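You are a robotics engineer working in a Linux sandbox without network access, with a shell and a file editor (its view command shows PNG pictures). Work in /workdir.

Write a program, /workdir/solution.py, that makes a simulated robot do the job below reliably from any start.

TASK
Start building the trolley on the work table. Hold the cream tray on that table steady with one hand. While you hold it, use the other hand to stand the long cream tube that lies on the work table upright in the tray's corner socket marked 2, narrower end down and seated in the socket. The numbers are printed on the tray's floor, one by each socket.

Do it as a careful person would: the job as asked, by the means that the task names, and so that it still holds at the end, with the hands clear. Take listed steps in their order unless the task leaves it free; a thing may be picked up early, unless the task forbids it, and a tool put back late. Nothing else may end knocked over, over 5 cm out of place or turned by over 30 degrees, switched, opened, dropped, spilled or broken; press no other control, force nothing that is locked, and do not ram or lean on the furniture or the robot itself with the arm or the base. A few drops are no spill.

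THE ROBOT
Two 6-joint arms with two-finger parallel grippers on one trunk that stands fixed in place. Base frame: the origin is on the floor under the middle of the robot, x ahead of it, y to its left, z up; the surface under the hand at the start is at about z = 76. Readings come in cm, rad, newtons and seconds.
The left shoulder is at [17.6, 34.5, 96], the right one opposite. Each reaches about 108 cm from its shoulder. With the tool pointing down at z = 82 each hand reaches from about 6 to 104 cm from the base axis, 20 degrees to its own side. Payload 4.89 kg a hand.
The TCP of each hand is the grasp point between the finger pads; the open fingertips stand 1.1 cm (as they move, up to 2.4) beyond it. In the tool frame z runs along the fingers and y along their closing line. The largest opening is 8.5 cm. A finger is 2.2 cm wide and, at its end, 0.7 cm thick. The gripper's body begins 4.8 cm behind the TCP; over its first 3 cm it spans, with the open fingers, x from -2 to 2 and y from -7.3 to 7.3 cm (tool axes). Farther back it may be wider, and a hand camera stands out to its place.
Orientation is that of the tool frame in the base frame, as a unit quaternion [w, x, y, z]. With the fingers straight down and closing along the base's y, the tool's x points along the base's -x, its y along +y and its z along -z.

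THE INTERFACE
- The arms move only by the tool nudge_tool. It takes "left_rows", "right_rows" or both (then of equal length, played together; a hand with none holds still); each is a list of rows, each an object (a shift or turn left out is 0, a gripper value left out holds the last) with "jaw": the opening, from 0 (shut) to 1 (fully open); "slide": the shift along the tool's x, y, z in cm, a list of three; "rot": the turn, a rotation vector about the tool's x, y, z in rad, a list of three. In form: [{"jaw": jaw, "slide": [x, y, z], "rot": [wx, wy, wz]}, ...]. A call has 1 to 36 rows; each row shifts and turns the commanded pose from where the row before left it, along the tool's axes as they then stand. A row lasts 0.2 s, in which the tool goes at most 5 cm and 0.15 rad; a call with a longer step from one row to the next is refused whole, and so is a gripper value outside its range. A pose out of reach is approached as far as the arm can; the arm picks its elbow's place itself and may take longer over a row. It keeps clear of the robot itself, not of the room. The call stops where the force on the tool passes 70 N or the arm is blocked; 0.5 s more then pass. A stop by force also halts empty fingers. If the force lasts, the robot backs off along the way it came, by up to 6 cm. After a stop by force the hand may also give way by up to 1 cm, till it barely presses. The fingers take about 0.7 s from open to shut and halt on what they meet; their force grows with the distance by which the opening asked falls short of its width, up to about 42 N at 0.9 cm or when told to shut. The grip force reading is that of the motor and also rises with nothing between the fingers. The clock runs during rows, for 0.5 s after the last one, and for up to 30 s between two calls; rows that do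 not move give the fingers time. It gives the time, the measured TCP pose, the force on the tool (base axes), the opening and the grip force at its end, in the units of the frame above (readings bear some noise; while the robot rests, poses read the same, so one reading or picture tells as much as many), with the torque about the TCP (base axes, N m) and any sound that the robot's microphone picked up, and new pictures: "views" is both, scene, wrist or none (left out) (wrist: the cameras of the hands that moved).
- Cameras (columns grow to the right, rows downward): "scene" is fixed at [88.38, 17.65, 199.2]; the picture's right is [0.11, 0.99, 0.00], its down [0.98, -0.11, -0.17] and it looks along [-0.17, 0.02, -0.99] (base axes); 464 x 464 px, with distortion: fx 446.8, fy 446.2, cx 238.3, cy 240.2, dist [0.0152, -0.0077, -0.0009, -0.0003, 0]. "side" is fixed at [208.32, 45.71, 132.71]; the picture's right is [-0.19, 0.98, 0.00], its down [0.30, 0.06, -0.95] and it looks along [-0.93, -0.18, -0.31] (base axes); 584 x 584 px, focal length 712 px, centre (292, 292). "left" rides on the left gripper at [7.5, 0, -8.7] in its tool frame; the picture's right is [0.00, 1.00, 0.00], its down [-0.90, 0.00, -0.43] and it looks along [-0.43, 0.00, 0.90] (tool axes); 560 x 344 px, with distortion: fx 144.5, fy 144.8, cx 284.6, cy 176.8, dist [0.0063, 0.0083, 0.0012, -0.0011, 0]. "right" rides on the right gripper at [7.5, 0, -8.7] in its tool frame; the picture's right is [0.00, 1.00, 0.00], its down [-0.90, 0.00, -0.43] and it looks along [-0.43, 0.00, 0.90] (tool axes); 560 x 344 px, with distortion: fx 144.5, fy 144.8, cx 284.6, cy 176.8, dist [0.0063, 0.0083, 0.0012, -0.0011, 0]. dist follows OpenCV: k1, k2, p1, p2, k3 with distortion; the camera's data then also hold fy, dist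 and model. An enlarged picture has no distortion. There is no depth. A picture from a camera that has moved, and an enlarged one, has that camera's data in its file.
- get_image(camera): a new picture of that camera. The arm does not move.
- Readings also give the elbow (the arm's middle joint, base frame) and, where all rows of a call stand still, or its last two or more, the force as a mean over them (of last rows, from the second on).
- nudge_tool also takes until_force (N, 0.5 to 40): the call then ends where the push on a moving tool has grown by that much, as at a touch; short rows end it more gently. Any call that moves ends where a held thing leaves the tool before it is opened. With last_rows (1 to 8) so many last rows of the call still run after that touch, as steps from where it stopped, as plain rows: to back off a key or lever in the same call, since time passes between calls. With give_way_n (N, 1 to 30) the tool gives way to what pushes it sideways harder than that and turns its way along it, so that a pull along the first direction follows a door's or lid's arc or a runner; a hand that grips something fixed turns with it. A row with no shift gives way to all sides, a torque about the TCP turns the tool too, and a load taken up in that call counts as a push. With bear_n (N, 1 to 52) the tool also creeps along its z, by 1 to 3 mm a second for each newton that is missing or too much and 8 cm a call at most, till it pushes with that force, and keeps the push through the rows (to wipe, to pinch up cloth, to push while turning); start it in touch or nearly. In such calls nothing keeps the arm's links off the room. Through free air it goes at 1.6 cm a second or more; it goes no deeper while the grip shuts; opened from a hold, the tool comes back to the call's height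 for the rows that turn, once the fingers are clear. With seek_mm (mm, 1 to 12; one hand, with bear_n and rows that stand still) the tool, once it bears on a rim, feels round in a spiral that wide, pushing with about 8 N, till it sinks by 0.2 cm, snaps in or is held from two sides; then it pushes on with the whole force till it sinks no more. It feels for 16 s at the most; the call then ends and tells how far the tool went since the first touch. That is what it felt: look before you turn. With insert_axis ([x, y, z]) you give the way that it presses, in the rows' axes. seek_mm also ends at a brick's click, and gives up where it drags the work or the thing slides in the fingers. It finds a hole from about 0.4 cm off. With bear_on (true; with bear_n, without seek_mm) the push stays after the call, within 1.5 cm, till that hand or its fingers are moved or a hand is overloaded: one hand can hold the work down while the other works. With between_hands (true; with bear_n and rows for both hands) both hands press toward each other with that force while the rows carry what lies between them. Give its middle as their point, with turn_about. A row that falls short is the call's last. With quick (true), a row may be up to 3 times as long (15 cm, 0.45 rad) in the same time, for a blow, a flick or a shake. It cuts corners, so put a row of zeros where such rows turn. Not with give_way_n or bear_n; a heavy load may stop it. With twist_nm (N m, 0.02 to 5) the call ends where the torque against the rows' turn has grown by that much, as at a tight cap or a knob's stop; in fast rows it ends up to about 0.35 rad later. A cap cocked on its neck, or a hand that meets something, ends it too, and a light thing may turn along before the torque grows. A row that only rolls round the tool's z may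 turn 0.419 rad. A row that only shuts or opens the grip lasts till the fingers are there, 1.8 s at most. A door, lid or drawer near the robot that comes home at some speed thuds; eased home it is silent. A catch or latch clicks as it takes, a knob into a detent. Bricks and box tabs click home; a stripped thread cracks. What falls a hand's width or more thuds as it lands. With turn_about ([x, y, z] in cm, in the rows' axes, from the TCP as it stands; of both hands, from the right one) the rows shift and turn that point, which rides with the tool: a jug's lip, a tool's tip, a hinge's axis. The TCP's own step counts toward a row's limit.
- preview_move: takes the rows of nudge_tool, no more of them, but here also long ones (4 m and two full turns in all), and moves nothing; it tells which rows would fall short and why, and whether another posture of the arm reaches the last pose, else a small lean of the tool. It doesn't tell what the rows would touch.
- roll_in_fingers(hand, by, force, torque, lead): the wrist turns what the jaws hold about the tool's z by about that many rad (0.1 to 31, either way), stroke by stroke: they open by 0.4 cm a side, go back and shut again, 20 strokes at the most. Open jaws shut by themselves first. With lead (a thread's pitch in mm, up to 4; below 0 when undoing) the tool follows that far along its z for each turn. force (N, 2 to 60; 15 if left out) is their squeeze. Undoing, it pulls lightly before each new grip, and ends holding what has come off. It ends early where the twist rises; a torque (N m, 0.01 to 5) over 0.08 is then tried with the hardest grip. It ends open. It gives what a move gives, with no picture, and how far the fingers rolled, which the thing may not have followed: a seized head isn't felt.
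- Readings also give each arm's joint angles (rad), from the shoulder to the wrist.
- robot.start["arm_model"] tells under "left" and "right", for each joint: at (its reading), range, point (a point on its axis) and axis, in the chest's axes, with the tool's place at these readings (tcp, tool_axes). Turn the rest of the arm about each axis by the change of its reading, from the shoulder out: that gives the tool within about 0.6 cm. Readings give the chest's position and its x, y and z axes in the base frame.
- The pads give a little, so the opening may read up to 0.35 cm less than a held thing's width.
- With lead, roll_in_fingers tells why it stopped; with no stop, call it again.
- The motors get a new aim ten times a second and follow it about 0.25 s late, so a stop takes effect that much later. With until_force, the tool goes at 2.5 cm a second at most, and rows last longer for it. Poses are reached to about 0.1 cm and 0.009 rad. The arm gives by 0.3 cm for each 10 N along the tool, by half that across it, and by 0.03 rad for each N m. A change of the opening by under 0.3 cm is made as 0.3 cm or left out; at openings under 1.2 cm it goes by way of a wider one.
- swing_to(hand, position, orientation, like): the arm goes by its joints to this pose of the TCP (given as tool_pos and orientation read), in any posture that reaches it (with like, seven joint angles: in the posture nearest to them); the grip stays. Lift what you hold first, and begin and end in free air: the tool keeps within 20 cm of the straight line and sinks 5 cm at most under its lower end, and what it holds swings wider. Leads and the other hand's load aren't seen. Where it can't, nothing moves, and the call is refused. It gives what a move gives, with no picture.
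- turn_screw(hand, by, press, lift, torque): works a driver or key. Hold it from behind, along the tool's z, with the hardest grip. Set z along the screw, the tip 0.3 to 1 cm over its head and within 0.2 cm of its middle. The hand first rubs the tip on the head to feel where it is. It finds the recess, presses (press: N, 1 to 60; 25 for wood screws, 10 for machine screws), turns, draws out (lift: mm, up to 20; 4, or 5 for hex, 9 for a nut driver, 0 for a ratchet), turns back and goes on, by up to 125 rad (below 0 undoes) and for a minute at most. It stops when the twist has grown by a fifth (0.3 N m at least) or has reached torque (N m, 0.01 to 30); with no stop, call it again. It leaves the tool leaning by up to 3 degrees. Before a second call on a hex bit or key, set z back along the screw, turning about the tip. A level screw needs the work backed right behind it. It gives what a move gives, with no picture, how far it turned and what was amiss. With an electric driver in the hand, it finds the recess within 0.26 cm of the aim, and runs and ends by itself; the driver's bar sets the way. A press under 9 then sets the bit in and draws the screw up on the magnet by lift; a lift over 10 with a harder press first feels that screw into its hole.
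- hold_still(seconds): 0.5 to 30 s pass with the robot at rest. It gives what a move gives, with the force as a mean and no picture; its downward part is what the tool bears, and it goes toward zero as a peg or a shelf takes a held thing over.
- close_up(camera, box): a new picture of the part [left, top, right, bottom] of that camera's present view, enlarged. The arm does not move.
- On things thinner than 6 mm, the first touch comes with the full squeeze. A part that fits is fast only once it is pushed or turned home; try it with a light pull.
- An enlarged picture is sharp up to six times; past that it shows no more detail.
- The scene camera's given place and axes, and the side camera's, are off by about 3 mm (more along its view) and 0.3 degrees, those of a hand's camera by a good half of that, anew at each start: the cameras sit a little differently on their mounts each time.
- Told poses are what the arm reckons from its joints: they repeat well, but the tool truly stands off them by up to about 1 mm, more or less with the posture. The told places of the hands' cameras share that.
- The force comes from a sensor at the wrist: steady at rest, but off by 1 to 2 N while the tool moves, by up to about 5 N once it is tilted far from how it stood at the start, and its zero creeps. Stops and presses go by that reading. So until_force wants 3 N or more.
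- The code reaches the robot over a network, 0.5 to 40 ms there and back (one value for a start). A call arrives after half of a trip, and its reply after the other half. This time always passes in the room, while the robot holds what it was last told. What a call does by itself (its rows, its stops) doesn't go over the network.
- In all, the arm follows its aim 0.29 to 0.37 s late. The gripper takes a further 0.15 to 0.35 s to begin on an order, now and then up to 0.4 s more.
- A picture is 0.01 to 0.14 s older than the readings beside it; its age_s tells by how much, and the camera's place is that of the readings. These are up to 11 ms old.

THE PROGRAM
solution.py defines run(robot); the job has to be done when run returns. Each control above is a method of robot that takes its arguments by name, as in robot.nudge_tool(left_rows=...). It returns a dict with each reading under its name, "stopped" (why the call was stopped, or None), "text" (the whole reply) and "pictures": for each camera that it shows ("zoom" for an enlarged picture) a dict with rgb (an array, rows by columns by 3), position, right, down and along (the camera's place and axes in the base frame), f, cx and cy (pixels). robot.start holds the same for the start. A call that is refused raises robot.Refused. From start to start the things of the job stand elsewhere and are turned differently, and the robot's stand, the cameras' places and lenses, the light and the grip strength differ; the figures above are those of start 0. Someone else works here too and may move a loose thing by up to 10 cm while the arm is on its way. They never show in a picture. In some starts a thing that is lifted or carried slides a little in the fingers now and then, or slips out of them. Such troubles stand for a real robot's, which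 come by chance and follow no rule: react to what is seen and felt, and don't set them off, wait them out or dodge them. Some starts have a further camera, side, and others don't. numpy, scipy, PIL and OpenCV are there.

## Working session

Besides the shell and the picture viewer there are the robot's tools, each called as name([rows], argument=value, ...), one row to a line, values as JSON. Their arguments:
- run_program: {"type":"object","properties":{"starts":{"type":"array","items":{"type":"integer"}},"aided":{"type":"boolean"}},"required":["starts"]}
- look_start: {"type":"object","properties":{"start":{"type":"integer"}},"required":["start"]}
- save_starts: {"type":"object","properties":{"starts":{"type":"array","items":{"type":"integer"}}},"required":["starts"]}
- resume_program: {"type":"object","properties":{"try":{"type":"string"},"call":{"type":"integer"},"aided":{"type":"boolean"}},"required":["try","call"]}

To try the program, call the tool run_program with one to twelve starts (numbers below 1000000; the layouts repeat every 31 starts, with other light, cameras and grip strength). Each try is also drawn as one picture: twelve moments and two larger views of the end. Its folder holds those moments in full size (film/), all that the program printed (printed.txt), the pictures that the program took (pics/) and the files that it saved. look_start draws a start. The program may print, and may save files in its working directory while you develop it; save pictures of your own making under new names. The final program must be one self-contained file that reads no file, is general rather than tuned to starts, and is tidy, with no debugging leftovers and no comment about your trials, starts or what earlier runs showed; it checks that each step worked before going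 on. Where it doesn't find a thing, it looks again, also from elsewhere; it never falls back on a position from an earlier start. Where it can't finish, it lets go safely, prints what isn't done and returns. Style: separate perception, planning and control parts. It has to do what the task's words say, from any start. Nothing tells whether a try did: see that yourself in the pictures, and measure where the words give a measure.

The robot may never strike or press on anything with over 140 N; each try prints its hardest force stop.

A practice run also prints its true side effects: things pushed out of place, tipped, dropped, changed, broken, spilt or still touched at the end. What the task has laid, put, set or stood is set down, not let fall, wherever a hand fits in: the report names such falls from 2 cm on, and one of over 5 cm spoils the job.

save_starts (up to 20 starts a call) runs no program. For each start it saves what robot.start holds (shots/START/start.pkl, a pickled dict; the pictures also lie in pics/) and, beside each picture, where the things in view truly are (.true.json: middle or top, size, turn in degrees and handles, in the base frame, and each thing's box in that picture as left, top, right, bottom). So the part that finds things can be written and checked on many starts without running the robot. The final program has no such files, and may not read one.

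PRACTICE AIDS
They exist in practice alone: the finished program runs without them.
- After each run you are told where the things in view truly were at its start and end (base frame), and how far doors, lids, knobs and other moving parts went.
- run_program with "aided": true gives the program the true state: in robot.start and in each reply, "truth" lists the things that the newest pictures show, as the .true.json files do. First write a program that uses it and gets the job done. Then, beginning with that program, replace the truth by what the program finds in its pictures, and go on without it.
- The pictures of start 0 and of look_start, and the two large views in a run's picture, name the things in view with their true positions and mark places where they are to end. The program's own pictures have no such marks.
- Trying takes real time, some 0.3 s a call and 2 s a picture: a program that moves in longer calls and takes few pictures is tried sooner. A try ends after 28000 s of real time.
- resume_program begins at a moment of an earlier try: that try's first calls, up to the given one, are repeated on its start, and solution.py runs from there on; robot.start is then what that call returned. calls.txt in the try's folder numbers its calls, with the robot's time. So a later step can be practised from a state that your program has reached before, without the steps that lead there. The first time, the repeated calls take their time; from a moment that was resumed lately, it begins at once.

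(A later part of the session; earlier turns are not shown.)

run_program(starts=[1,2,3,4,5,6,7,8])

```text
start 1: the program ran to its end; ended at 164 s after 77 calls; force stops 0; side effects: none; picture: runs/015_start1/film.png
truly, at the start (base frame, cm): base tray middle [80.2, 36.0, 78.3], turned 20.0 degrees; trolley post middle [75.2, -15.1, 77.7], turned -124.0 degrees; base tray socket number 2 top [104.4, 18.3, 78.5], turned 20.0 degrees
truly, at the end (base frame, cm): base tray middle [80.3, 36.1, 78.3], turned 20.0 degrees; trolley post middle [104.5, 18.4, 95.5], turned -83.0 degrees; base tray socket number 2 top [104.5, 18.4, 78.5], turned 20.0 degrees
:0.55)
        refine -> Fit(Tube([104.46  18.27  83.68],[-0.001 -0.001 -1.   ]) body=4/4:0.10 spigot=12/12:0.27 collar=0/0:2.00 tip=9/11:0.48 butt=0/0:2.00)
      mouth_and_tip -> ([104.63  18.12  80.78], True)
    find_mouth -> [104.63  18.12  80.78]
    | t=116.0 left n=5 [103.63, 19.15, 93.39] F=[0.7, -0.6, 0.0] w=3.47 g=23.4 
    | t=116.8 left n=1 [103.66, 19.02, 93.34] F=[0.3, -0.6, -0.9] w=3.47 g=24.0 
    | t=117.6 left n=1 [103.66, 19.01, 93.3] F=[0.1, -0.8, -1.0] w=3.47 g=23.8 
    | t=121.9 left n=22 [103.63, 19.05, 91.23] F=[0.1, -0.6, -0.9] w=3.47 g=23.4 stopped in row 19 (left hand): the force
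  enter -> [104.63  18.12  80.78]
    # pic 24 left f=759
    gap_darkness -> 0.68
  is_seated -> False
SEAT 6 1.5
  | t=125.0 left n=36 [103.62, 19.0, 91.05] F=[-0.3, -0.9, 0.6] w=3.47 g=23.3 stopped in row 13 (left hand): the force
    # pic 25 left f=748
    gap_darkness -> 0.74
  is_seated -> False
SEAT 10 1.68
  | t=129.5 left n=36 [103.61, 19.05, 90.8] F=[1.1, -1.5, 0.5] w=3.47 g=23.1 stopped in row 20 (left hand): the force
    # pic 26 left f=746
    gap_darkness -> 0.86
  is_seated -> False
SEAT 13 1.93
  | t=134.0 left n=36 [103.64, 19.04, 90.73] F=[0.2, -0.8, 1.4] w=3.47 g=24.5 stopped in row 20 (left hand): the force
    # pic 27 left f=758
    gap_darkness -> 0.27
  is_seated -> True
SEAT 16 2.0
  | t=138.9 left n=36 [103.63, 19.04, 90.71] F=[0.4, -1.0, 2.4] w=3.47 g=24.0 stopped in row 21 (left hand): the force
    # pic 28 left f=746
    gap_darkness -> 0.28
  is_seated -> True
SEAT 19 2.01
  press_home [104.63  18.12  80.78]
    | t=144.2 left n=25 [103.69, 19.06, 90.02] F=[0.4, -0.7, 0.2] w=3.47 g=23.6 stopped in row 24 (left hand): the force
      # pic 29 left f=745
      gap_darkness -> 0.29
    is_seated -> True
  press_home -> True
SEAT 22 2.7
  | t=146.2 left n=3 [103.7, 19.06, 90.02] F=[0.7, -0.5, -0.5] w=8.51 g=0.1 
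  | t=148.8 left n=10 [96.87, 25.03, 93.11] F=[0.8, -0.8, -0.6] w=8.51 g=0.0 
withdraw 
  | t=150.7 right n=3 [70.79, 12.3, 79.7] F=[0.2, 0.1, 0.0] w=5.0 g=0.1 
  | t=152.5 right n=6 [70.78, 12.29, 87.55] F=[0.3, 0.4, -0.6] w=5.0 g=0.1 
  | t=157.5 left n=22 [41.37, 61.93, 108.1] F=[-0.4, 0.2, 0.1] w=8.51 g=0.1 
  | t=163.5 right n=27 [41.44, -61.95, 108.08] F=[-0.1, 1.2, 0.2] w=5.0 g=0.1 
  # pic 30 scene f=3206
  refine -> Fit(Tube([104.69  18.75  78.57],[ 0.003  0.    -1.   ]) body=85/88:0.47 spigot=1/12:1.84 collar=11/12:0.80 tip=7/11:1.03 butt=11/11:0.40)
is_standing -> True
The tube stands seated in socket 2.

start 2: the program ran to its end; ended at 249 s after 126 calls; force stops 0; side effects: none; picture: runs/015_start2/film.png
truly, at the start (base frame, cm): base tray middle [79.3, 32.5, 78.3], turned 163.0 degrees; trolley post middle [80.2, -20.1, 77.7], turned -124.0 degrees; base tray socket number 2 top [70.7, 61.2, 78.5], turned 163.0 degrees
truly, at the end (base frame, cm): base tray middle [79.3, 32.5, 78.3], turned 163.0 degrees; trolley post middle [65.2, -22.4, 77.8], turned 15.0 degrees; base tray socket number 2 top [70.7, 61.2, 78.5], turned 163.0 degrees; wrapped pack of drawing paper middle [72.0, -15.0, 54.6], turned -93.0 degrees; wrapped pack of drawing paper middle [74.0, -48.0, 54.6], turned -89.0 degrees
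9 scene f=1309
    refine -> Fit(Tube([80.49 -5.54 77.69],[0.228 0.974 0.   ]) body=88/88:0.08 spigot=0/12:2.00 collar=0/12:1.99 tip=11/11:0.25 butt=11/11:0.42)
    refine -> Fit(Tube([80.49 -5.55 77.64],[ 0.228  0.974 -0.   ]) body=88/88:0.07 spigot=0/12:2.00 collar=0/12:1.99 tip=11/11:0.24 butt=11/11:0.42)
    refine -> Fit(Tube([ 72.74 -38.66  77.89],[-0.228 -0.974  0.002]) body=88/88:0.10 spigot=12/12:0.05 collar=12/12:0.14 tip=11/11:0.13 butt=11/11:0.18)
  find_tube -> (Tube([ 72.75 -38.64  77.76],[-0.228 -0.974  0.   ]), Room)
take right Grip(17.0,30,-1,8.5)
  | t=224.4 right n=3 [41.27, -61.91, 107.99] F=[-0.8, 0.2, 0.1] w=8.52 g=0.1 
  | t=228.6 right n=18 [76.72, -22.05, 87.86] F=[-1.5, 0.6, 0.8] w=8.52 g=0.1 
    # pic 50 right f=347
    refine -> Fit(Tube([ 72.44 -38.03  77.91],[-0.23  -0.973  0.002]) body=40/40:0.07 spigot=0/0:2.00 collar=12/12:0.05 tip=0/0:2.00 butt=11/11:0.10)
  tube_under -> Tube([ 72.44 -38.03  77.76],[-0.23  -0.973  0.   ])
  | t=232.2 right n=12 [76.4, -21.55, 82.25] F=[-1.1, 0.6, 0.9] w=8.52 g=0.1 
    # pic 51 right f=262
    refine -> Fit(Tube([ 72.45 -38.06  78.01],[-0.229 -0.973  0.004]) body=40/40:0.06 spigot=0/0:2.00 collar=12/12:0.03 tip=0/0:2.00 butt=11/11:0.08)
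  tube_under -> Tube([ 72.45 -38.06  77.76],[-0.229 -0.973  0.   ])
  | t=234.9 right n=7 [76.35, -21.5, 78.78] F=[-1.2, 1.5, 0.9] w=8.52 g=0.1 
    # pic 52 right f=225
    refine -> Fit(Tube([ 72.45 -38.05  77.98],[-0.23  -0.973  0.003]) body=38/38:0.06 spigot=0/0:2.00 collar=12/12:0.05 tip=0/0:2.00 butt=6/6:0.07)
  tube_under -> Tube([ 72.45 -38.05  77.76],[-0.23  -0.973  0.   ])
  | t=237.3 right n=3 [76.36, -21.55, 78.79] F=[-1.5, 1.5, 0.9] w=3.49 g=25.7 
  | t=239.1 right n=6 [76.28, -21.54, 87.77] F=[-2.0, 0.9, 0.1] w=3.49 g=25.7 
  measure_held 
      # pic 53 right f=237
      refine -> Fit(Tube([ 72.36 -38.16  86.87],[-0.228 -0.974 -0.   ]) body=38/38:0.05 spigot=0/0:2.00 collar=12/12:0.03 tip=0/0:2.00 butt=5/7:0.98)
    tube_in -> Tube([-1.521e+01  1.000e-02 -7.820e+00],[-0.864  0.001 -0.503])
lay Tube([ 71.02 -38.51  77.76],[ 0.259 -0.966  0.   ])
  | t=241.3 right n=7 [66.65, -22.08, 87.75] F=[-0.9, 0.5, -0.1] w=3.49 g=26.4 
  | t=245.3 right n=17 [66.64, -22.05, 79.54] F=[-1.0, 0.2, 0.6] w=3.49 g=25.9 
  | t=247.2 right n=6 [66.66, -22.04, 78.81] F=[-1.3, 0.6, 1.5] w=3.49 g=25.4 stopped in row 6 (right hand): the force
  | t=249.3 right n=3 [66.65, -22.03, 78.81] F=[-1.0, 0.3, 0.7] w=8.52 g=0.0 
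Not done: the tube doesn't stand in socket 2.

start 3: the program ran to its end; ended at 180 s after 85 calls; force stops 0; side effects: none; picture: runs/015_start3/film.png
truly, at the start (base frame, cm): base tray middle [87.2, 34.8, 78.3], turned 159.0 degrees; trolley post middle [75.2, -10.1, 77.7], turned -124.0 degrees; base tray socket number 2 top [80.7, 64.0, 78.5], turned 159.0 degrees
truly, at the end (base frame, cm): base tray middle [87.3, 34.8, 78.3], turned 159.0 degrees; trolley post middle [80.9, 64.1, 95.5], turned 4.0 degrees; base tray socket number 2 top [80.9, 64.1, 78.5], turned 159.0 degrees
:0.57 bore=30/30:0.21)
        refine -> Fit(Tube([80.65 63.96 83.66],[-0.006  0.001 -1.   ]) body=3/4:0.83 spigot=12/12:0.13 collar=0/0:2.00 tip=10/11:0.40 butt=0/0:2.00)
      mouth_and_tip -> ([80.74 63.95 80.44], True)
    find_mouth -> [80.74 63.95 80.44]
    | t=136.6 left n=6 [80.03, 63.68, 92.94] F=[-0.4, -2.9, 0.7] w=3.49 g=28.7 
    | t=137.5 left n=1 [80.02, 63.65, 93.03] F=[-0.2, -2.7, 0.2] w=3.49 g=28.5 
    | t=138.4 left n=1 [80.01, 63.68, 92.9] F=[-0.4, -2.6, 0.1] w=3.49 g=28.7 
    | t=142.5 left n=21 [80.0, 63.68, 90.83] F=[-0.4, -2.9, 0.4] w=3.49 g=29.2 stopped in row 18 (left hand): the force
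  enter -> [80.74 63.95 80.44]
    # pic 25 left f=748
    gap_darkness -> 0.82
  is_seated -> False
SEAT 6 1.54
  | t=145.6 left n=36 [79.89, 63.64, 90.74] F=[-0.8, -3.7, 0.2] w=3.49 g=29.2 stopped in row 13 (left hand): the force
    # pic 26 left f=748
    gap_darkness -> 0.85
  is_seated -> False
SEAT 10 1.63
  | t=150.0 left n=36 [79.94, 63.62, 90.45] F=[-1.7, -5.2, -0.2] w=3.49 g=28.7 stopped in row 20 (left hand): the force
    # pic 27 left f=735
    gap_darkness -> 0.78
  is_seated -> False
SEAT 13 1.91
  | t=153.9 left n=36 [79.95, 63.65, 90.4] F=[-0.4, -5.5, 1.0] w=3.49 g=28.7 stopped in row 17 (left hand): the force
    # pic 28 left f=735
    gap_darkness -> 0.31
  is_seated -> True
SEAT 16 1.97
  | t=158.3 left n=36 [79.96, 63.66, 90.39] F=[0.0, -3.5, 2.9] w=3.49 g=29.0 stopped in row 19 (left hand): the force
    # pic 29 left f=735
    gap_darkness -> 0.30
  is_seated -> True
SEAT 19 1.98
  press_home [80.74 63.95 80.44]
    | t=161.8 left n=25 [79.95, 63.66, 90.38] F=[0.3, -5.3, 2.8] w=3.49 g=28.8 stopped in row 15 (left hand): the force
      # pic 30 left f=735
      gap_darkness -> 0.31
    is_seated -> True
  press_home -> True
SEAT 22 1.98
  | t=163.8 left n=3 [79.96, 63.74, 90.32] F=[-0.3, -2.4, 0.6] w=8.51 g=0.1 
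  | t=166.5 left n=10 [71.68, 60.15, 93.2] F=[-0.1, -2.3, 0.7] w=8.51 g=0.0 
withdraw 
  | t=168.4 right n=3 [68.13, 14.73, 79.88] F=[-0.2, 0.1, 0.0] w=5.06 g=0.0 
  | t=170.3 right n=6 [68.12, 14.71, 87.47] F=[0.1, 0.1, 0.2] w=5.06 g=0.0 
  | t=173.4 left n=12 [41.31, 62.03, 107.76] F=[0.1, 0.3, -0.3] w=8.51 g=0.1 
  | t=179.6 right n=27 [41.31, -61.95, 107.73] F=[0.1, 0.5, 0.5] w=5.06 g=0.1 
  # pic 31 scene f=2052
  refine -> Fit(Tube([80.71 64.13 78.32],[-0.005  0.008 -1.   ]) body=86/88:0.39 spigot=0/12:2.00 collar=9/12:0.90 tip=9/11:0.68 butt=11/11:0.20)
is_standing -> True
The tube stands seated in socket 2.

start 4: the program ran to its end; ended at 155 s after 68 calls; force stops 0; side effects: none; picture: runs/015_start4/film.png
truly, at the start (base frame, cm): base tray middle [79.9, 42.0, 78.3], turned 50.0 degrees; trolley post middle [70.2, -15.1, 77.7], turned -124.0 degrees; base tray socket number 2 top [109.6, 38.3, 78.5], turned 50.0 degrees
truly, at the end (base frame, cm): base tray middle [79.9, 42.0, 78.3], turned 50.0 degrees; trolley post middle [109.7, 38.3, 95.5], turned -9.0 degrees; base tray socket number 2 top [109.7, 38.3, 78.5], turned 50.0 degrees
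    refine -> Fit(Tube([109.24  37.82  83.7 ],[-0.002 -0.001 -1.   ]) body=4/4:0.48 spigot=12/12:0.12 collar=0/0:2.00 tip=9/11:0.56 butt=0/0:2.00)
      mouth_and_tip -> ([109.21  38.28  80.66], True)
    find_mouth -> [109.21  38.28  80.66]
    | t=106.2 left n=5 [108.7, 38.54, 93.11] F=[-2.1, 1.8, -0.8] w=3.43 g=29.0 
    | t=107.1 left n=1 [108.71, 38.53, 93.13] F=[-2.1, 1.9, -0.9] w=3.43 g=28.3 
    | t=108.0 left n=1 [108.63, 38.53, 93.12] F=[-2.2, 1.7, -0.9] w=3.43 g=28.6 
    | t=112.2 left n=22 [108.63, 38.51, 91.0] F=[-1.7, 1.4, -0.1] w=3.43 g=28.9 stopped in row 18 (left hand): the force
  enter -> [109.21  38.28  80.66]
    # pic 19 left f=727
    gap_darkness -> 0.73
  is_seated -> False
SEAT 6 1.49
  | t=115.8 left n=36 [108.6, 38.52, 90.8] F=[-3.2, 1.5, -0.1] w=3.43 g=28.9 stopped in row 15 (left hand): the force
    # pic 20 left f=716
    gap_darkness -> 0.84
  is_seated -> False
SEAT 10 1.69
  | t=120.2 left n=36 [108.64, 38.51, 90.61] F=[-2.3, 2.1, -0.2] w=3.43 g=29.4 stopped in row 19 (left hand): the force
    # pic 21 left f=716
    gap_darkness -> 0.91
  is_seated -> False
SEAT 13 1.88
  | t=125.0 left n=36 [108.61, 38.49, 90.52] F=[-1.5, 1.8, 1.5] w=3.43 g=28.8 stopped in row 21 (left hand): the force
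    # pic 22 left f=705
    gap_darkness -> 0.38
  is_seated -> True
SEAT 16 1.97
  | t=130.4 left n=36 [108.6, 38.49, 90.51] F=[-0.7, 1.9, 1.8] w=3.43 g=29.0 stopped in row 24 (left hand): the force
    # pic 23 left f=705
    gap_darkness -> 0.40
  is_seated -> True
SEAT 19 1.98
  press_home [109.21  38.28  80.66]
    | t=134.7 left n=25 [108.63, 38.51, 90.51] F=[-2.4, 2.3, 1.5] w=3.43 g=28.6 stopped in row 19 (left hand): the force
      # pic 24 left f=705
      gap_darkness -> 0.43
    is_seated -> True
  press_home -> True
SEAT 22 1.97
  | t=136.8 left n=3 [108.65, 38.51, 90.4] F=[-2.2, 2.1, -1.0] w=8.53 g=0.1 
  | t=139.5 left n=10 [99.61, 38.78, 93.46] F=[-1.9, 2.1, -1.1] w=8.53 g=0.1 
withdraw 
  | t=141.4 right n=3 [92.31, 16.73, 79.78] F=[-0.9, 1.1, 0.4] w=5.03 g=0.0 
  | t=143.3 right n=6 [92.31, 16.74, 87.58] F=[-0.4, 1.1, 0.2] w=5.03 g=0.1 
  | t=148.2 left n=21 [41.42, 61.82, 108.16] F=[0.2, -0.2, -0.4] w=8.53 g=0.0 
  | t=155.3 right n=32 [41.43, -61.94, 108.27] F=[0.5, 1.2, -0.9] w=5.03 g=0.0 
  # pic 25 scene f=2604
  refine -> Fit(Tube([110.63  38.35  78.54],[ 0.009  0.003 -1.   ]) body=87/88:0.30 spigot=4/12:1.46 collar=10/12:0.81 tip=8/11:0.82 butt=11/11:0.23)
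is_standing -> True
The tube stands seated in socket 2.

start 5: the program ran to its end; ended at 106 s after 57 calls; force stops 0; side effects: none; picture: runs/015_start5/film.png
truly, at the start (base frame, cm): base tray middle [75.4, 25.1, 78.3], turned -2.0 degrees; trolley post middle [60.2, -20.1, 77.7], turned -124.0 degrees; base tray socket number 2 top [91.2, -0.4, 78.5], turned -2.0 degrees
truly, at the end (base frame, cm): base tray middle [75.3, 25.1, 78.3], turned -2.0 degrees; trolley post middle [91.1, -0.4, 95.5], turned 10.0 degrees; base tray socket number 2 top [91.1, -0.4, 78.5], turned -2.0 degrees
0.42)
        refine -> Fit(Tube([91.32 -0.38 83.79],[-0.    -0.007 -1.   ]) body=4/4:0.57 spigot=12/12:0.16 collar=0/0:2.00 tip=11/11:0.37 butt=0/0:2.00)
      mouth_and_tip -> ([91.29 -0.31 80.62], True)
    find_mouth -> [91.29 -0.31 80.62]
    | t=60.8 right n=6 [90.32, -0.65, 93.17] F=[-1.1, -2.8, -0.6] w=3.44 g=24.0 
    | t=61.7 right n=1 [90.24, -0.67, 93.17] F=[-0.8, -2.3, -0.4] w=3.44 g=23.8 
    | t=62.6 right n=1 [90.24, -0.67, 93.16] F=[-0.8, -2.3, -1.3] w=3.44 g=23.8 
    | t=67.1 right n=22 [90.25, -0.67, 91.02] F=[-0.2, -2.8, 0.2] w=3.44 g=23.2 stopped in row 20 (right hand): the forc
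  enter -> [91.29 -0.31 80.62]
    # pic 14 right f=748
    gap_darkness -> 0.71
  is_seated -> False
SEAT 6 1.54
  | t=70.8 right n=36 [90.21, -0.7, 90.87] F=[-0.8, -3.4, -0.3] w=3.44 g=24.3 stopped in row 16 (right hand): the forc
    # pic 15 right f=737
    gap_darkness -> 0.81
  is_seated -> False
SEAT 10 1.68
  | t=75.2 right n=36 [90.23, -0.7, 90.64] F=[-0.4, -3.4, -0.9] w=3.44 g=23.1 stopped in row 19 (right hand): the forc
    # pic 16 right f=747
    gap_darkness -> 0.81
  is_seated -> False
SEAT 13 1.92
  | t=79.7 right n=36 [90.23, -0.68, 90.55] F=[0.4, -3.5, -0.4] w=3.44 g=23.2 stopped in row 20 (right hand): the forc
    # pic 17 right f=746
    gap_darkness -> 0.33
  is_seated -> True
SEAT 16 2.01
  | t=84.7 right n=36 [90.23, -0.68, 90.54] F=[0.5, -2.9, 0.0] w=3.44 g=23.4 stopped in row 22 (right hand): the forc
    # pic 18 right f=746
    gap_darkness -> 0.34
  is_seated -> True
SEAT 19 2.02
  press_home [91.29 -0.31 80.62]
    | t=88.7 right n=25 [90.23, -0.68, 90.52] F=[0.1, -2.7, 2.0] w=3.44 g=23.7 stopped in row 17 (right hand): the forc
      # pic 19 right f=746
      gap_darkness -> 0.34
    is_seated -> True
  press_home -> True
SEAT 22 2.03
  | t=90.8 right n=3 [90.21, -0.68, 90.44] F=[-0.9, -2.8, -0.8] w=8.51 g=0.0 
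  | t=93.5 right n=10 [81.76, -3.58, 93.47] F=[-1.2, -2.8, -0.9] w=8.51 g=0.0 
withdraw 
  | t=95.5 left n=3 [58.74, 45.76, 79.85] F=[0.1, -0.3, 0.6] w=4.96 g=0.0 
  | t=97.4 left n=6 [58.76, 45.75, 87.41] F=[-0.3, -0.4, -0.5] w=4.96 g=0.1 
  | t=100.3 left n=11 [41.34, 61.98, 107.93] F=[-0.2, -0.4, -0.5] w=4.96 g=0.1 
  | t=105.8 right n=24 [41.32, -61.95, 108.03] F=[0.2, -1.6, -0.6] w=8.51 g=0.0 
  # pic 20 scene f=1634
  refine -> Fit(Tube([91.99 -0.74 78.59],[ 0.017 -0.002 -1.   ]) body=86/88:0.12 spigot=5/12:1.40 collar=9/12:0.68 tip=7/11:0.97 butt=11/11:0.12)
is_standing -> True
The tube stands seated in socket 2.

start 6: the program ran to its end; ended at 206 s after 100 calls; force stops 0; side effects: none; picture: runs/015_start6/film.png
truly, at the start (base frame, cm): base tray middle [79.3, 36.5, 78.3], turned 41.0 degrees; trolley post middle [75.2, -15.1, 77.7], turned -124.0 degrees; base tray socket number 2 top [108.2, 28.6, 78.5], turned 41.0 degrees
truly, at the end (base frame, cm): base tray middle [79.3, 36.4, 78.3], turned 41.0 degrees; trolley post middle [108.2, 28.6, 95.5], turned -123.0 degrees; base tray socket number 2 top [108.2, 28.6, 78.5], turned 41.0 degrees
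     refine -> Fit(Tube([108.22  28.51  83.7 ],[-0.005  0.001 -1.   ]) body=4/4:0.24 spigot=12/12:0.10 collar=0/0:2.00 tip=11/11:0.44 butt=0/0:2.00)
      mouth_and_tip -> ([107.86  28.58  80.49], True)
    find_mouth -> [107.86  28.58  80.49]
    | t=159.0 left n=6 [107.06, 29.07, 93.15] F=[-2.2, -1.6, 4.5] w=3.43 g=33.8 
    | t=159.8 left n=1 [107.07, 29.06, 93.14] F=[-2.2, -2.4, 4.3] w=3.43 g=33.6 
    | t=160.7 left n=1 [107.02, 29.1, 93.2] F=[-2.3, -1.6, 3.7] w=3.43 g=34.0 
    | t=164.9 left n=22 [107.07, 29.06, 91.04] F=[-1.2, -1.0, 6.1] w=3.43 g=33.7 stopped in row 19 (left hand): the force
  enter -> [107.86  28.58  80.49]
    # pic 32 left f=699
    gap_darkness -> 0.86
  is_seated -> False
SEAT 6 1.52
  | t=169.0 left n=36 [107.12, 29.08, 90.76] F=[-1.3, -1.0, 5.8] w=3.43 g=33.7 stopped in row 18 (left hand): the force
    # pic 33 left f=688
    gap_darkness -> 0.82
  is_seated -> False
SEAT 10 1.8
  | t=173.6 left n=36 [107.09, 29.06, 90.53] F=[-1.0, -1.2, 5.0] w=3.43 g=33.9 stopped in row 20 (left hand): the force
    # pic 34 left f=688
    gap_darkness -> 0.39
  is_seated -> True
SEAT 13 2.03
  | t=178.1 left n=36 [107.11, 29.04, 90.52] F=[-1.0, -0.7, 5.5] w=3.43 g=33.6 stopped in row 20 (left hand): the force
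    # pic 35 left f=688
    gap_darkness -> 0.35
  is_seated -> True
SEAT 16 2.04
  | t=183.2 left n=36 [107.09, 29.04, 90.51] F=[-0.6, -1.5, 7.1] w=3.43 g=34.1 stopped in row 23 (left hand): the force
    # pic 36 left f=688
    gap_darkness -> 0.35
  is_seated -> True
SEAT 19 2.04
  press_home [107.86  28.58  80.49]
    | t=187.2 left n=25 [107.1, 29.06, 90.5] F=[-0.6, -1.3, 7.8] w=3.43 g=33.7 stopped in row 17 (left hand): the force
      # pic 37 left f=688
      gap_darkness -> 0.35
    is_seated -> True
  press_home -> True
SEAT 22 2.05
  | t=189.3 left n=3 [107.1, 29.04, 90.41] F=[-1.8, -1.5, 4.5] w=8.47 g=0.1 
  | t=191.9 left n=10 [98.76, 32.42, 93.4] F=[-2.1, -1.5, 4.9] w=8.47 g=0.1 
withdraw 
  | t=193.5 right n=3 [88.48, 10.14, 79.74] F=[1.4, -1.1, 1.4] w=4.96 g=0.0 
  | t=195.4 right n=6 [88.49, 10.16, 87.48] F=[1.0, -0.8, 1.1] w=5.0 g=0.1 
  | t=200.2 left n=21 [41.29, 61.99, 107.7] F=[-0.4, 0.4, -0.1] w=8.53 g=0.1 
  | t=206.5 right n=28 [41.43, -62.04, 108.01] F=[0.3, 0.4, -0.5] w=5.0 g=0.0 
  # pic 38 scene f=2207
  refine -> Fit(Tube([108.56  28.45  78.44],[ 0.003  0.001 -1.   ]) body=87/88:0.11 spigot=0/12:2.00 collar=10/12:0.52 tip=5/11:1.14 butt=11/11:0.13)
is_standing -> True
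The tube stands seated in socket 2.

start 7: the program ran to its end; ended at 178 s after 98 calls; force stops 0; side effects: none; picture: runs/015_start7/film.png
truly, at the start (base frame, cm): base tray middle [92.9, 43.5, 78.3], turned -129.0 degrees; trolley post middle [75.2, -10.1, 77.7], turned -124.0 degrees; base tray socket number 2 top [63.1, 46.4, 78.5], turned -129.0 degrees
truly, at the end (base frame, cm): base tray middle [93.0, 43.5, 78.3], turned -129.0 degrees; trolley post middle [63.2, 46.6, 95.5], turned 57.0 degrees; base tray socket number 2 top [63.2, 46.6, 78.5], turned -129.0 degrees
/30:0.31)
        refine -> Fit(Tube([62.92 46.43 83.68],[-0.006 -0.004 -1.   ]) body=2/4:1.09 spigot=12/12:0.19 collar=0/0:2.00 tip=10/11:0.29 butt=0/0:2.00)
      mouth_and_tip -> ([63.   46.46 80.46], True)
    find_mouth -> [63.   46.46 80.46]
    | t=130.6 right n=6 [62.9, 45.94, 93.08] F=[-0.9, -1.5, 0.2] w=3.45 g=25.9 
    | t=131.4 right n=1 [63.0, 45.91, 93.08] F=[-1.6, -1.5, -0.7] w=3.45 g=26.6 
    | t=132.2 right n=1 [62.92, 45.94, 92.94] F=[-1.2, -1.2, -0.7] w=3.45 g=26.8 
    | t=136.4 right n=21 [62.89, 45.85, 90.96] F=[-1.6, -1.3, 0.8] w=3.45 g=26.7 stopped in row 18 (right hand): the forc
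  enter -> [63.   46.46 80.46]
    # pic 29 right f=718
    gap_darkness -> 0.66
  is_seated -> False
SEAT 6 1.48
  | t=139.5 right n=36 [62.87, 45.78, 90.8] F=[-1.9, -2.4, 1.0] w=3.45 g=26.9 stopped in row 13 (right hand): the forc
    # pic 30 right f=716
    gap_darkness -> 0.69
  is_seated -> False
SEAT 10 1.63
  | t=143.9 right n=36 [62.83, 45.71, 90.6] F=[-2.6, -3.9, 0.6] w=3.45 g=26.1 stopped in row 19 (right hand): the forc
    # pic 31 right f=716
    gap_darkness -> 0.71
  is_seated -> False
SEAT 13 1.83
  | t=149.2 right n=36 [62.85, 45.74, 90.46] F=[-2.6, -3.3, 1.5] w=3.45 g=26.7 stopped in row 23 (right hand): the forc
    # pic 32 right f=727
    gap_darkness -> 0.24
  is_seated -> True
SEAT 16 1.97
  | t=154.7 right n=36 [62.85, 45.79, 90.45] F=[-1.3, -1.8, 1.4] w=3.45 g=26.7 stopped in row 25 (right hand): the forc
    # pic 33 right f=716
    gap_darkness -> 0.25
  is_seated -> True
SEAT 19 1.98
  press_home [63.   46.46 80.46]
    | t=158.9 right n=25 [62.84, 45.82, 90.43] F=[-1.5, -1.3, -0.1] w=3.45 g=26.6 stopped in row 18 (right hand): the forc
      # pic 34 right f=706
      gap_darkness -> 0.26
    is_seated -> True
  press_home -> True
SEAT 22 2.0
  | t=160.9 right n=3 [62.83, 45.82, 90.39] F=[-1.7, -1.4, 0.7] w=8.53 g=0.1 
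  | t=163.6 right n=10 [58.91, 37.72, 93.35] F=[-1.4, -1.6, 0.2] w=8.53 g=0.0 
withdraw 
  | t=165.2 left n=3 [78.13, 65.83, 79.78] F=[0.3, 0.1, 0.1] w=5.0 g=0.1 
  | t=167.0 left n=6 [78.11, 65.82, 87.48] F=[0.3, 0.2, -0.1] w=5.0 g=0.0 
  | t=170.5 left n=14 [41.4, 61.97, 107.95] F=[0.2, 0.2, 0.1] w=5.0 g=0.1 
  | t=178.0 right n=34 [41.58, -61.93, 108.41] F=[0.2, 0.2, 0.2] w=8.53 g=0.0 
  # pic 35 scene f=2652
  refine -> Fit(Tube([63.04 46.27 78.44],[ 0.001 -0.002 -1.   ]) body=87/88:0.12 spigot=3/12:1.58 collar=7/12:1.00 tip=7/11:1.06 butt=11/11:0.16)
is_standing -> True
The tube stands seated in socket 2.

start 8: the program ran to its end; ended at 176 s after 78 calls; force stops 0; side effects: none; picture: runs/015_start8/film.png
truly, at the start (base frame, cm): base tray middle [80.5, 39.8, 78.3], turned 122.0 degrees; trolley post middle [80.2, -15.1, 77.7], turned -124.0 degrees; base tray socket number 2 top [92.8, 67.1, 78.5], turned 122.0 degrees
truly, at the end (base frame, cm): base tray middle [80.6, 39.9, 78.3], turned 122.0 degrees; trolley post middle [92.9, 67.2, 95.5], turned 46.0 degrees; base tray socket number 2 top [92.9, 67.2, 78.5], turned 122.0 degrees
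51 bore=30/30:0.31)
        refine -> Fit(Tube([92.94 66.94 83.7 ],[-0.001 -0.002 -1.   ]) body=3/4:0.69 spigot=12/12:0.17 collar=0/0:2.00 tip=11/11:0.41 butt=0/0:2.00)
      mouth_and_tip -> ([92.9  66.95 80.43], True)
    find_mouth -> [92.9  66.95 80.43]
    | t=129.6 left n=6 [91.91, 66.76, 92.92] F=[-2.7, -2.9, 2.8] w=3.47 g=28.5 
    | t=130.5 left n=1 [91.81, 66.73, 92.92] F=[-2.3, -3.1, 2.7] w=3.47 g=28.5 
    | t=131.4 left n=1 [91.82, 66.73, 92.9] F=[-2.6, -2.9, 2.7] w=3.47 g=28.5 
    | t=136.0 left n=22 [91.84, 66.74, 90.79] F=[-2.7, -3.3, 3.7] w=3.47 g=28.2 stopped in row 20 (left hand): the force
  enter -> [92.9  66.95 80.43]
    # pic 24 left f=727
    gap_darkness -> 0.54
  is_seated -> False
SEAT 6 1.55
  | t=139.6 left n=36 [91.92, 66.83, 90.53] F=[-1.7, -3.0, 4.3] w=3.47 g=28.9 stopped in row 15 (left hand): the force
    # pic 25 left f=716
    gap_darkness -> 0.75
  is_seated -> False
SEAT 10 1.8
  | t=144.0 left n=36 [91.89, 66.79, 90.29] F=[-2.4, -2.3, 4.5] w=3.47 g=28.2 stopped in row 19 (left hand): the force
    # pic 26 left f=726
    gap_darkness -> 0.37
  is_seated -> True
SEAT 13 2.04
  | t=148.3 left n=36 [91.88, 66.79, 90.27] F=[-2.4, -2.4, 6.3] w=3.47 g=28.7 stopped in row 19 (left hand): the force
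    # pic 27 left f=715
    gap_darkness -> 0.35
  is_seated -> True
SEAT 16 2.05
  | t=153.5 left n=36 [91.89, 66.79, 90.26] F=[-1.6, -2.0, 5.9] w=3.47 g=29.2 stopped in row 23 (left hand): the force
    # pic 28 left f=715
    gap_darkness -> 0.35
  is_seated -> True
SEAT 19 2.06
  press_home [92.9  66.95 80.43]
    | t=157.4 left n=25 [91.89, 66.79, 90.26] F=[-1.8, -2.5, 5.5] w=3.47 g=28.4 stopped in row 17 (left hand): the force
      # pic 29 left f=715
      gap_darkness -> 0.37
    is_seated -> True
  press_home -> True
SEAT 22 2.06
  | t=159.6 left n=3 [91.89, 66.77, 90.15] F=[-2.8, -2.6, 2.8] w=8.53 g=0.0 
  | t=162.3 left n=10 [83.66, 63.23, 93.11] F=[-2.6, -2.2, 2.5] w=8.53 g=0.0 
withdraw 
  | t=164.2 right n=3 [64.54, 17.23, 79.73] F=[0.6, -0.6, -0.1] w=4.96 g=0.0 
  | t=166.1 right n=6 [64.55, 17.23, 87.49] F=[0.8, -0.1, -0.5] w=4.96 g=0.1 
  | t=169.9 left n=15 [41.4, 61.79, 108.05] F=[0.7, -0.5, 0.1] w=8.53 g=0.1 
  | t=176.3 right n=28 [41.3, -61.92, 107.91] F=[0.2, 0.1, 0.3] w=4.96 g=0.0 
  # pic 30 scene f=2061
  refine -> Fit(Tube([91.52 67.31 78.43],[-0.009  0.001 -1.   ]) body=88/88:0.07 spigot=0/12:2.00 collar=9/12:0.58 tip=9/11:0.52 butt=11/11:0.15)
is_standing -> True
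The tube stands seated in socket 2.
```

```bash
cd /workdir; for s in 1 2 3 4 5 6 7 8; do echo "== $s"; grep -E "^(take|lay|stand|Trying)|put_back|find_tube ->" runs/015_start$s/printed.txt | cut -c1-150; done
```

```text
== 1
  find_tube -> (Tube([61.4  -5.31 77.76],[-0.83   0.558  0.   ]), Room)
take right Grip(17.0,30,-1,8.5)
Trying again: the tube is no longer where it was seen.
  find_tube -> (Tube([ 70.47 -20.47  77.76],[-0.82  -0.573  0.   ]), Room)
take right Grip(17.0,30,-1,8.5)
lay Tube([ 68.81 -32.16  77.76],[ 0.259 -0.966  0.   ])
  find_tube -> (Tube([ 69.04 -31.73  77.76],[ 0.26  -0.966  0.   ]), Room)
stand Roles(left,-41,1.50) Grip(12.0,30,1,8.5)
== 2
  find_tube -> (Tube([ 66.34 -11.08  77.76],[-0.83   0.557  0.   ]), Room)
take right Grip(17.0,30,-1,8.5)
Trying again: the tube is no longer where it was seen.
  find_tube -> (Tube([ 71.25 -14.61  77.76],[-0.829  0.559  0.   ]), Room)
take right Grip(17.0,30,-1,8.5)
Trying again: the tube isn't seen in the right hand.
  put_back 
  find_tube -> (Tube([ 71.12 -14.63  77.76],[-0.827  0.561  0.   ]), Room)
take right Grip(17.0,30,-1,8.5)
lay Tube([ 69.58 -35.59  77.76],[ 0.259 -0.966  0.   ])
Trying again: the right hand didn't arrive: stopped in row 15 (right hand): the held thing left the tool; the commanded pose is now the measured one.
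  find_tube -> (Tube([88.82 -8.99 77.76],[-0.024  1.     0.   ]), Room)
take right Grip(17.0,30,1,8.5)
lay Tube([ 73.63 -37.4   77.76],[ 0.259 -0.966  0.   ])
Trying again: the right hand didn't arrive: stopped in row 36 (right hand): the held thing left the tool; the commanded pose is now the measured one.
  find_tube -> (Tube([ 72.26 -38.73  77.76],[-0.244 -0.97   0.   ]), Room)
take right Grip(17.0,30,-1,8.5)
Trying again: the tube isn't seen in the right hand.
  put_back 
  find_tube -> (Tube([ 72.3  -38.69  77.76],[-0.235 -0.972  0.   ]), Room)
take right Grip(17.0,30,-1,8.5)
Trying again: the tube isn't seen in the right hand.
  put_back 
  find_tube -> (Tube([ 72.75 -38.64  77.76],[-0.228 -0.974  0.   ]), Room)
take right Grip(17.0,30,-1,8.5)
lay Tube([ 71.02 -38.51  77.76],[ 0.259 -0.966  0.   ])
== 3
  find_tube -> (Tube([61.03 -0.62 77.76],[-0.829  0.559  0.   ]), Room)
take right Grip(17.0,30,-1,8.5)
lay Tube([ 69.53 -31.53  77.76],[ 0.259 -0.966  0.   ])
  find_tube -> (Tube([ 69.4  -31.69  77.76],[ 0.256 -0.967  0.   ]), Room)
stand Roles(left,23,0.70) Grip(12.0,30,1,8.5)
Trying again: the tube is no longer where it was seen.
  find_tube -> (Tube([ 71.   -36.99  77.76],[ 0.257 -0.966  0.   ]), Room)
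stand Roles(left,23,0.70) Grip(12.0,30,1,8.5)
== 4
  find_tube -> (Tube([56.87 -5.37 77.76],[-0.826  0.564  0.   ]), Room)
take right Grip(17.0,30,-1,8.5)
lay Tube([ 53.89 -21.98  77.76],[-0.707 -0.707  0.   ])
  find_tube -> (Tube([ 54.62 -21.61  77.76],[-0.712 -0.702  0.   ]), Room)
stand Roles(left,-2,4.68) Grip(12.0,30,1,8.5)
== 5
  find_tube -> (Tube([ 46.7  -11.02  77.76],[-0.828  0.561  0.   ]), Room)
stand Roles(right,19,0.41) Grip(12.0,30,1,8.5)
== 6
  find_tube -> (Tube([61.41 -6.03 77.76],[-0.83   0.558  0.   ]), Room)
take right Grip(17.0,30,-1,8.5)
Trying again: the right hand was stopped: stopped in row 5 (right hand): the held thing left the tool; the commanded pose is now the measured one.
  find_tube -> (Tube([61.39 -6.16 77.76],[-0.832  0.554  0.   ]), Room)
take right Grip(17.0,30,-1,8.5)
lay Tube([ 69.94 -32.    77.76],[ 0.259 -0.966  0.   ])
Trying again: the right hand didn't arrive: stopped in row 20 (right hand): the held thing left the tool; the commanded pose is now the measured one.
  find_tube -> (Tube([84.11 -2.78 77.76],[0.45  0.893 0.   ]), Room)
take right Grip(17.0,30,1,8.5)
lay Tube([65.85  3.46 77.76],[0.259 0.966 0.   ])
  find_tube -> (Tube([66.19  2.97 77.76],[0.262 0.965 0.   ]), Room)
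stand Roles(left,-22,2.72) Grip(12.0,30,1,8.5)
== 7
  find_tube -> (Tube([60.99 -1.38 77.76],[-0.826  0.564  0.   ]), Room)
stand Roles(right,64,1.50) Grip(12.0,30,1,8.5)
Trying again: the right hand was stopped: stopped in row 5 (right hand): the held thing left the tool; the commanded pose is now the measured one.
  find_tube -> (Tube([61.19 -1.38 77.76],[-0.823  0.567  0.   ]), Room)
stand Roles(right,64,1.50) Grip(12.0,30,1,8.5)
Trying again: the right hand was stopped: stopped in row 7 (right hand): the held thing left the tool; the commanded pose is now the measured one.
  find_tube -> (Tube([60.44 -0.91 77.76],[-0.827  0.562  0.   ]), Room)
stand Roles(right,64,1.50) Grip(12.0,30,1,8.5)
== 8
  find_tube -> (Tube([64.84 -5.91 77.76],[-0.832  0.555  0.   ]), Room)
take right Grip(17.0,30,-1,8.5)
lay Tube([ 60.48 -25.07  77.76],[-0.5   -0.866  0.   ])
  find_tube -> (Tube([ 59.25 -25.43  77.76],[-0.497 -0.868  0.   ]), Room)
stand Roles(left,23,0.68) Grip(12.0,30,1,8.5)
Trying again: the tube is no longer where it was seen.
  find_tube -> (Tube([ 63.03 -17.56  77.76],[-0.37  -0.929  0.   ]), Room)
stand Roles(left,23,0.68) Grip(12.0,30,1,8.5)
```

View /workdir/runs/015_start2/film.png

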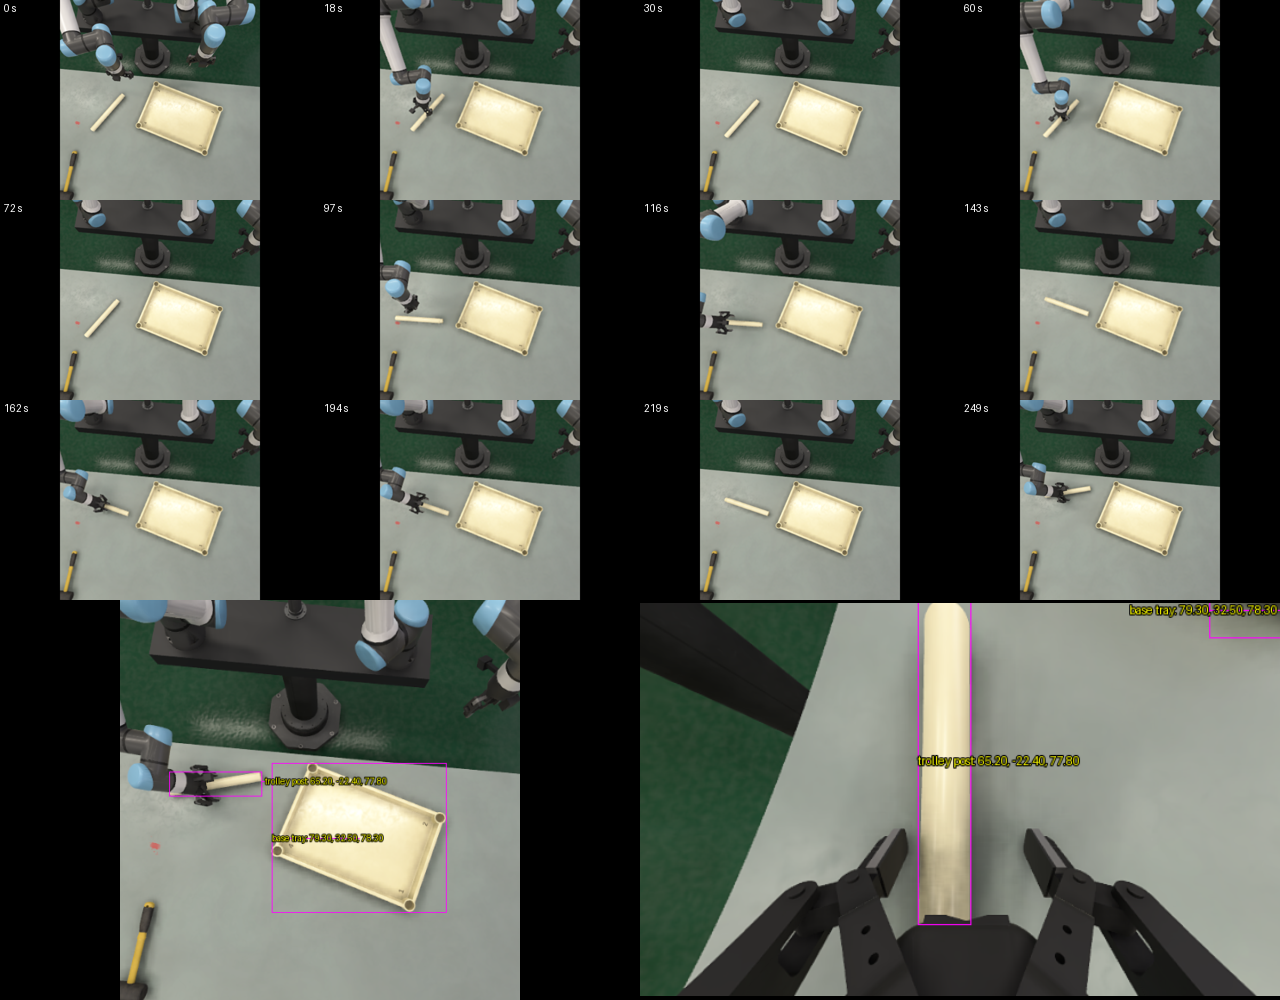

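```bash
cd /workdir; grep -B9 "isn't seen" runs/015_start2/printed.txt | cut -c1-200; for s in 2 6 7; do echo == $s; grep -B3 -A22 "Trying.*left the tool" runs/015_start$s/printed.txt | grep -E "\||find_tube ->|Trying" | cut -c1-150; done
```

```text
  | t=51.5 right n=7 [84.98, -23.75, 87.71] F=[0.1, 0.1, -1.2] w=3.43 g=25.2 
  measure_held 
      # pic 12 right f=237
      refine -> Fit(Tube([ 70.54 -14.17  85.66],[-0.827  0.559 -0.064]) body=38/38:0.05 spigot=0/0:2.00 collar=12/12:0.03 tip=0/0:2.00 butt=0/0:2.00)
      # pic 13 right f=144
      refine -> Fit(Tube([ 70.35 -14.04  85.83],[-0.827  0.559 -0.058]) body=38/38:0.06 spigot=0/0:2.00 collar=12/12:0.04 tip=0/0:2.00 butt=0/0:2.00)
      # pic 14 right f=229
      refine -> Fit(Tube([ 70.31 -13.97  85.57],[-0.826  0.56  -0.067]) body=36/36:0.04 spigot=0/0:2.00 collar=12/12:0.05 tip=0/0:2.00 butt=0/2:2.00)
    tube_in -> None
Trying again: the tube isn't seen in the right hand.
--
  | t=163.6 right n=6 [76.16, -21.69, 87.75] F=[-1.3, 1.0, 0.0] w=3.43 g=25.3 
  measure_held 
      # pic 35 right f=238
      refine -> Fit(Tube([ 71.97 -38.23  86.86],[-0.245 -0.97  -0.   ]) body=38/38:0.06 spigot=0/0:2.00 collar=12/12:0.05 tip=0/0:2.00 butt=4/6:0.72)
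      # pic 36 right f=144
      refine -> Fit(Tube([ 71.98 -38.26  86.72],[-0.244 -0.97  -0.006]) body=38/38:0.09 spigot=0/0:2.00 collar=12/12:0.06 tip=0/0:2.00 butt=3/6:1.08)
      # pic 37 right f=236
      refine -> Fit(Tube([ 71.97 -38.22  86.89],[-0.245 -0.97   0.   ]) body=38/38:0.06 spigot=0/0:2.00 collar=12/12:0.04 tip=0/0:2.00 butt=4/6:0.71)
    tube_in -> None
Trying again: the tube isn't seen in the right hand.
--
  | t=201.1 right n=7 [75.98, -21.66, 87.77] F=[-0.8, 1.0, 0.1] w=3.49 g=25.4 
  measure_held 
      # pic 44 right f=238
      refine -> Fit(Tube([ 71.98 -38.14  86.88],[-0.235 -0.972 -0.   ]) body=38/38:0.06 spigot=0/0:2.00 collar=12/12:0.06 tip=0/0:2.00 butt=4/6:0.99)
      # pic 45 right f=144
      refine -> Fit(Tube([ 71.94 -38.27  86.76],[-0.235 -0.972 -0.005]) body=38/38:0.10 spigot=0/0:2.00 collar=12/12:0.05 tip=0/0:2.00 butt=1/11:1.83)
      # pic 46 right f=236
      refine -> Fit(Tube([ 71.97 -38.17  86.82],[-0.235 -0.972 -0.002]) body=38/38:0.06 spigot=0/0:2.00 collar=12/12:0.04 tip=0/0:2.00 butt=4/6:0.76)
    tube_in -> None
Trying again: the tube isn't seen in the right hand.
== 2
  | t=97.1 right n=36 [79.29, -23.08, 94.78] F=[-0.1, 0.0, 0.6] w=0.0 g=15.6 stopped in row 15 (right hand): the held
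Trying again: the right hand didn't arrive: stopped in row 15 (right hand): the held thing left the tool; the commanded pose is now the measured one.
  | t=101.5 right n=3 [79.31, -23.1, 94.78] F=[-0.1, 0.3, 0.7] w=5.0 g=0.1 
  | t=105.9 right n=19 [41.25, -61.89, 107.79] F=[-0.3, 0.0, 0.5] w=5.0 g=0.0 
  find_tube -> (Tube([88.82 -8.99 77.76],[-0.024  1.     0.   ]), Room)
  | t=111.1 right n=3 [41.25, -61.89, 107.79] F=[-0.6, 0.0, 0.1] w=8.48 g=0.2 
  | t=115.7 right n=20 [89.31, -26.15, 87.86] F=[-1.0, 0.9, 0.2] w=8.48 g=0.0 
  | t=119.3 right n=12 [88.96, -25.41, 82.23] F=[-1.1, 0.6, 0.9] w=8.48 g=0.1 
  | t=134.6 right n=36 [72.36, -21.06, 94.2] F=[0.0, -0.4, -0.7] w=2.36 g=1.1 stopped in row 36 (right hand): the held
Trying again: the right hand didn't arrive: stopped in row 36 (right hand): the held thing left the tool; the commanded pose is now the measured one.
  | t=139.0 right n=3 [72.39, -21.08, 94.2] F=[0.3, -0.6, -0.6] w=5.0 g=0.0 
  | t=143.2 right n=18 [41.39, -61.96, 107.92] F=[-0.2, 0.1, -0.2] w=5.0 g=0.1 
  find_tube -> (Tube([ 72.26 -38.73  77.76],[-0.244 -0.97   0.   ]), Room)
  | t=148.6 right n=3 [41.41, -61.95, 107.93] F=[0.0, 0.0, 0.3] w=8.52 g=0.0 
  | t=152.8 right n=18 [76.42, -22.22, 87.86] F=[-1.0, 1.0, 0.6] w=8.52 g=0.1 
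  | t=156.4 right n=12 [76.18, -21.77, 82.29] F=[-1.2, 0.7, 1.0] w=8.52 g=0.1 
== 6
  | t=26.7 right n=3 [75.2, -15.19, 78.79] F=[0.9, 0.8, 1.4] w=3.43 g=34.0 
  | t=28.1 right n=7 [75.17, -15.17, 84.17] F=[0.7, 0.9, 0.8] w=0.0 g=27.5 stopped in row 5 (right hand): the held 
Trying again: the right hand was stopped: stopped in row 5 (right hand): the held thing left the tool; the commanded pose is now the measured one.
  | t=32.4 right n=3 [75.17, -15.17, 84.17] F=[0.7, 1.7, 1.2] w=5.0 g=0.1 
  | t=33.6 right n=3 [75.16, -15.16, 87.5] F=[0.8, 1.5, 1.1] w=5.0 g=0.1 
  | t=39.9 right n=28 [41.37, -61.98, 107.91] F=[0.6, 0.2, 0.0] w=5.0 g=0.1 
  find_tube -> (Tube([61.39 -6.16 77.76],[-0.832  0.554  0.   ]), Room)
  | t=45.0 right n=3 [41.38, -61.97, 107.91] F=[0.2, -0.1, -0.3] w=8.47 g=0.2 
  | t=51.3 right n=28 [75.62, -15.68, 87.76] F=[0.7, 0.9, 1.1] w=8.47 g=0.1 
  | t=54.9 right n=12 [75.18, -15.24, 82.31] F=[0.9, 0.9, 1.4] w=8.47 g=0.2 
  | t=66.8 right n=36 [70.85, -16.06, 97.51] F=[0.4, -0.1, -0.1] w=1.9 g=1.5 stopped in row 20 (right hand): the held
Trying again: the right hand didn't arrive: stopped in row 20 (right hand): the held thing left the tool; the commanded pose is now the measured one.
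  | t=71.2 right n=3 [70.85, -16.06, 97.5] F=[0.6, 0.5, 0.1] w=5.0 g=0.0 
  | t=75.2 right n=17 [41.38, -62.02, 107.86] F=[0.3, 0.0, 0.1] w=5.0 g=0.2 
  find_tube -> (Tube([84.11 -2.78 77.76],[0.45  0.893 0.   ]), Room)
  | t=80.6 right n=3 [41.4, -62.0, 107.88] F=[0.3, 0.4, -0.1] w=8.53 g=0.0 
  | t=85.0 right n=19 [76.48, -18.04, 87.66] F=[0.1, -1.3, 0.7] w=8.53 g=0.0 
  | t=88.4 right n=11 [76.24, -17.6, 82.27] F=[0.6, -1.1, 0.8] w=8.53 g=0.2 
== 7
    | t=25.0 right n=3 [71.06, -7.07, 78.81] F=[-1.0, -1.0, -0.1] w=3.48 g=27.0 
    | t=26.4 right n=6 [71.11, -7.02, 85.6] F=[-0.7, -0.5, -0.6] w=0.0 g=14.0 stopped in row 5 (right hand): the held 
Trying again: the right hand was stopped: stopped in row 5 (right hand): the held thing left the tool; the commanded pose is now the measured one.
  | t=30.8 right n=3 [71.11, -7.02, 85.6] F=[-0.8, -0.5, -0.2] w=4.95 g=0.0 
  | t=31.8 right n=2 [71.11, -7.03, 87.51] F=[-0.4, -0.7, -0.8] w=4.95 g=0.0 
  | t=36.6 right n=21 [41.28, -61.95, 107.88] F=[0.5, 0.4, 0.0] w=4.95 g=0.0 
  find_tube -> (Tube([61.19 -1.38 77.76],[-0.823  0.567  0.   ]), Room)
    | t=41.6 right n=3 [41.31, -61.94, 107.88] F=[0.3, 0.1, -0.2] w=8.53 g=0.0 
    | t=46.2 right n=20 [71.07, -8.19, 87.71] F=[-0.3, -1.0, 0.3] w=8.53 g=0.0 
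    | t=49.8 right n=12 [71.36, -7.04, 82.35] F=[-1.0, -0.9, 0.2] w=8.53 g=0.0 
    | t=55.2 right n=3 [71.33, -7.04, 78.77] F=[-0.6, -0.7, -0.2] w=3.45 g=26.7 
    | t=57.2 right n=7 [71.34, -7.01, 87.74] F=[-1.5, -0.6, -0.8] w=0.0 g=15.7 stopped in row 7 (right hand): the held 
Trying again: the right hand was stopped: stopped in row 7 (right hand): the held thing left the tool; the commanded pose is now the measured one.
  | t=61.5 right n=3 [71.33, -7.01, 87.74] F=[-1.0, -0.5, -0.5] w=5.05 g=0.1 
  | t=66.4 right n=21 [41.33, -62.04, 107.87] F=[0.1, -0.2, 0.1] w=5.05 g=0.0 
  find_tube -> (Tube([60.44 -0.91 77.76],[-0.827  0.562  0.   ]), Room)
    | t=71.5 right n=3 [41.36, -62.01, 107.88] F=[0.3, 0.1, 0.0] w=8.53 g=0.1 
    | t=76.1 right n=20 [70.32, -7.66, 87.58] F=[-0.6, -1.8, 0.3] w=8.53 g=0.0 
    | t=79.5 right n=11 [70.61, -6.52, 82.21] F=[-1.5, -0.6, 0.6] w=8.53 g=0.0 
```

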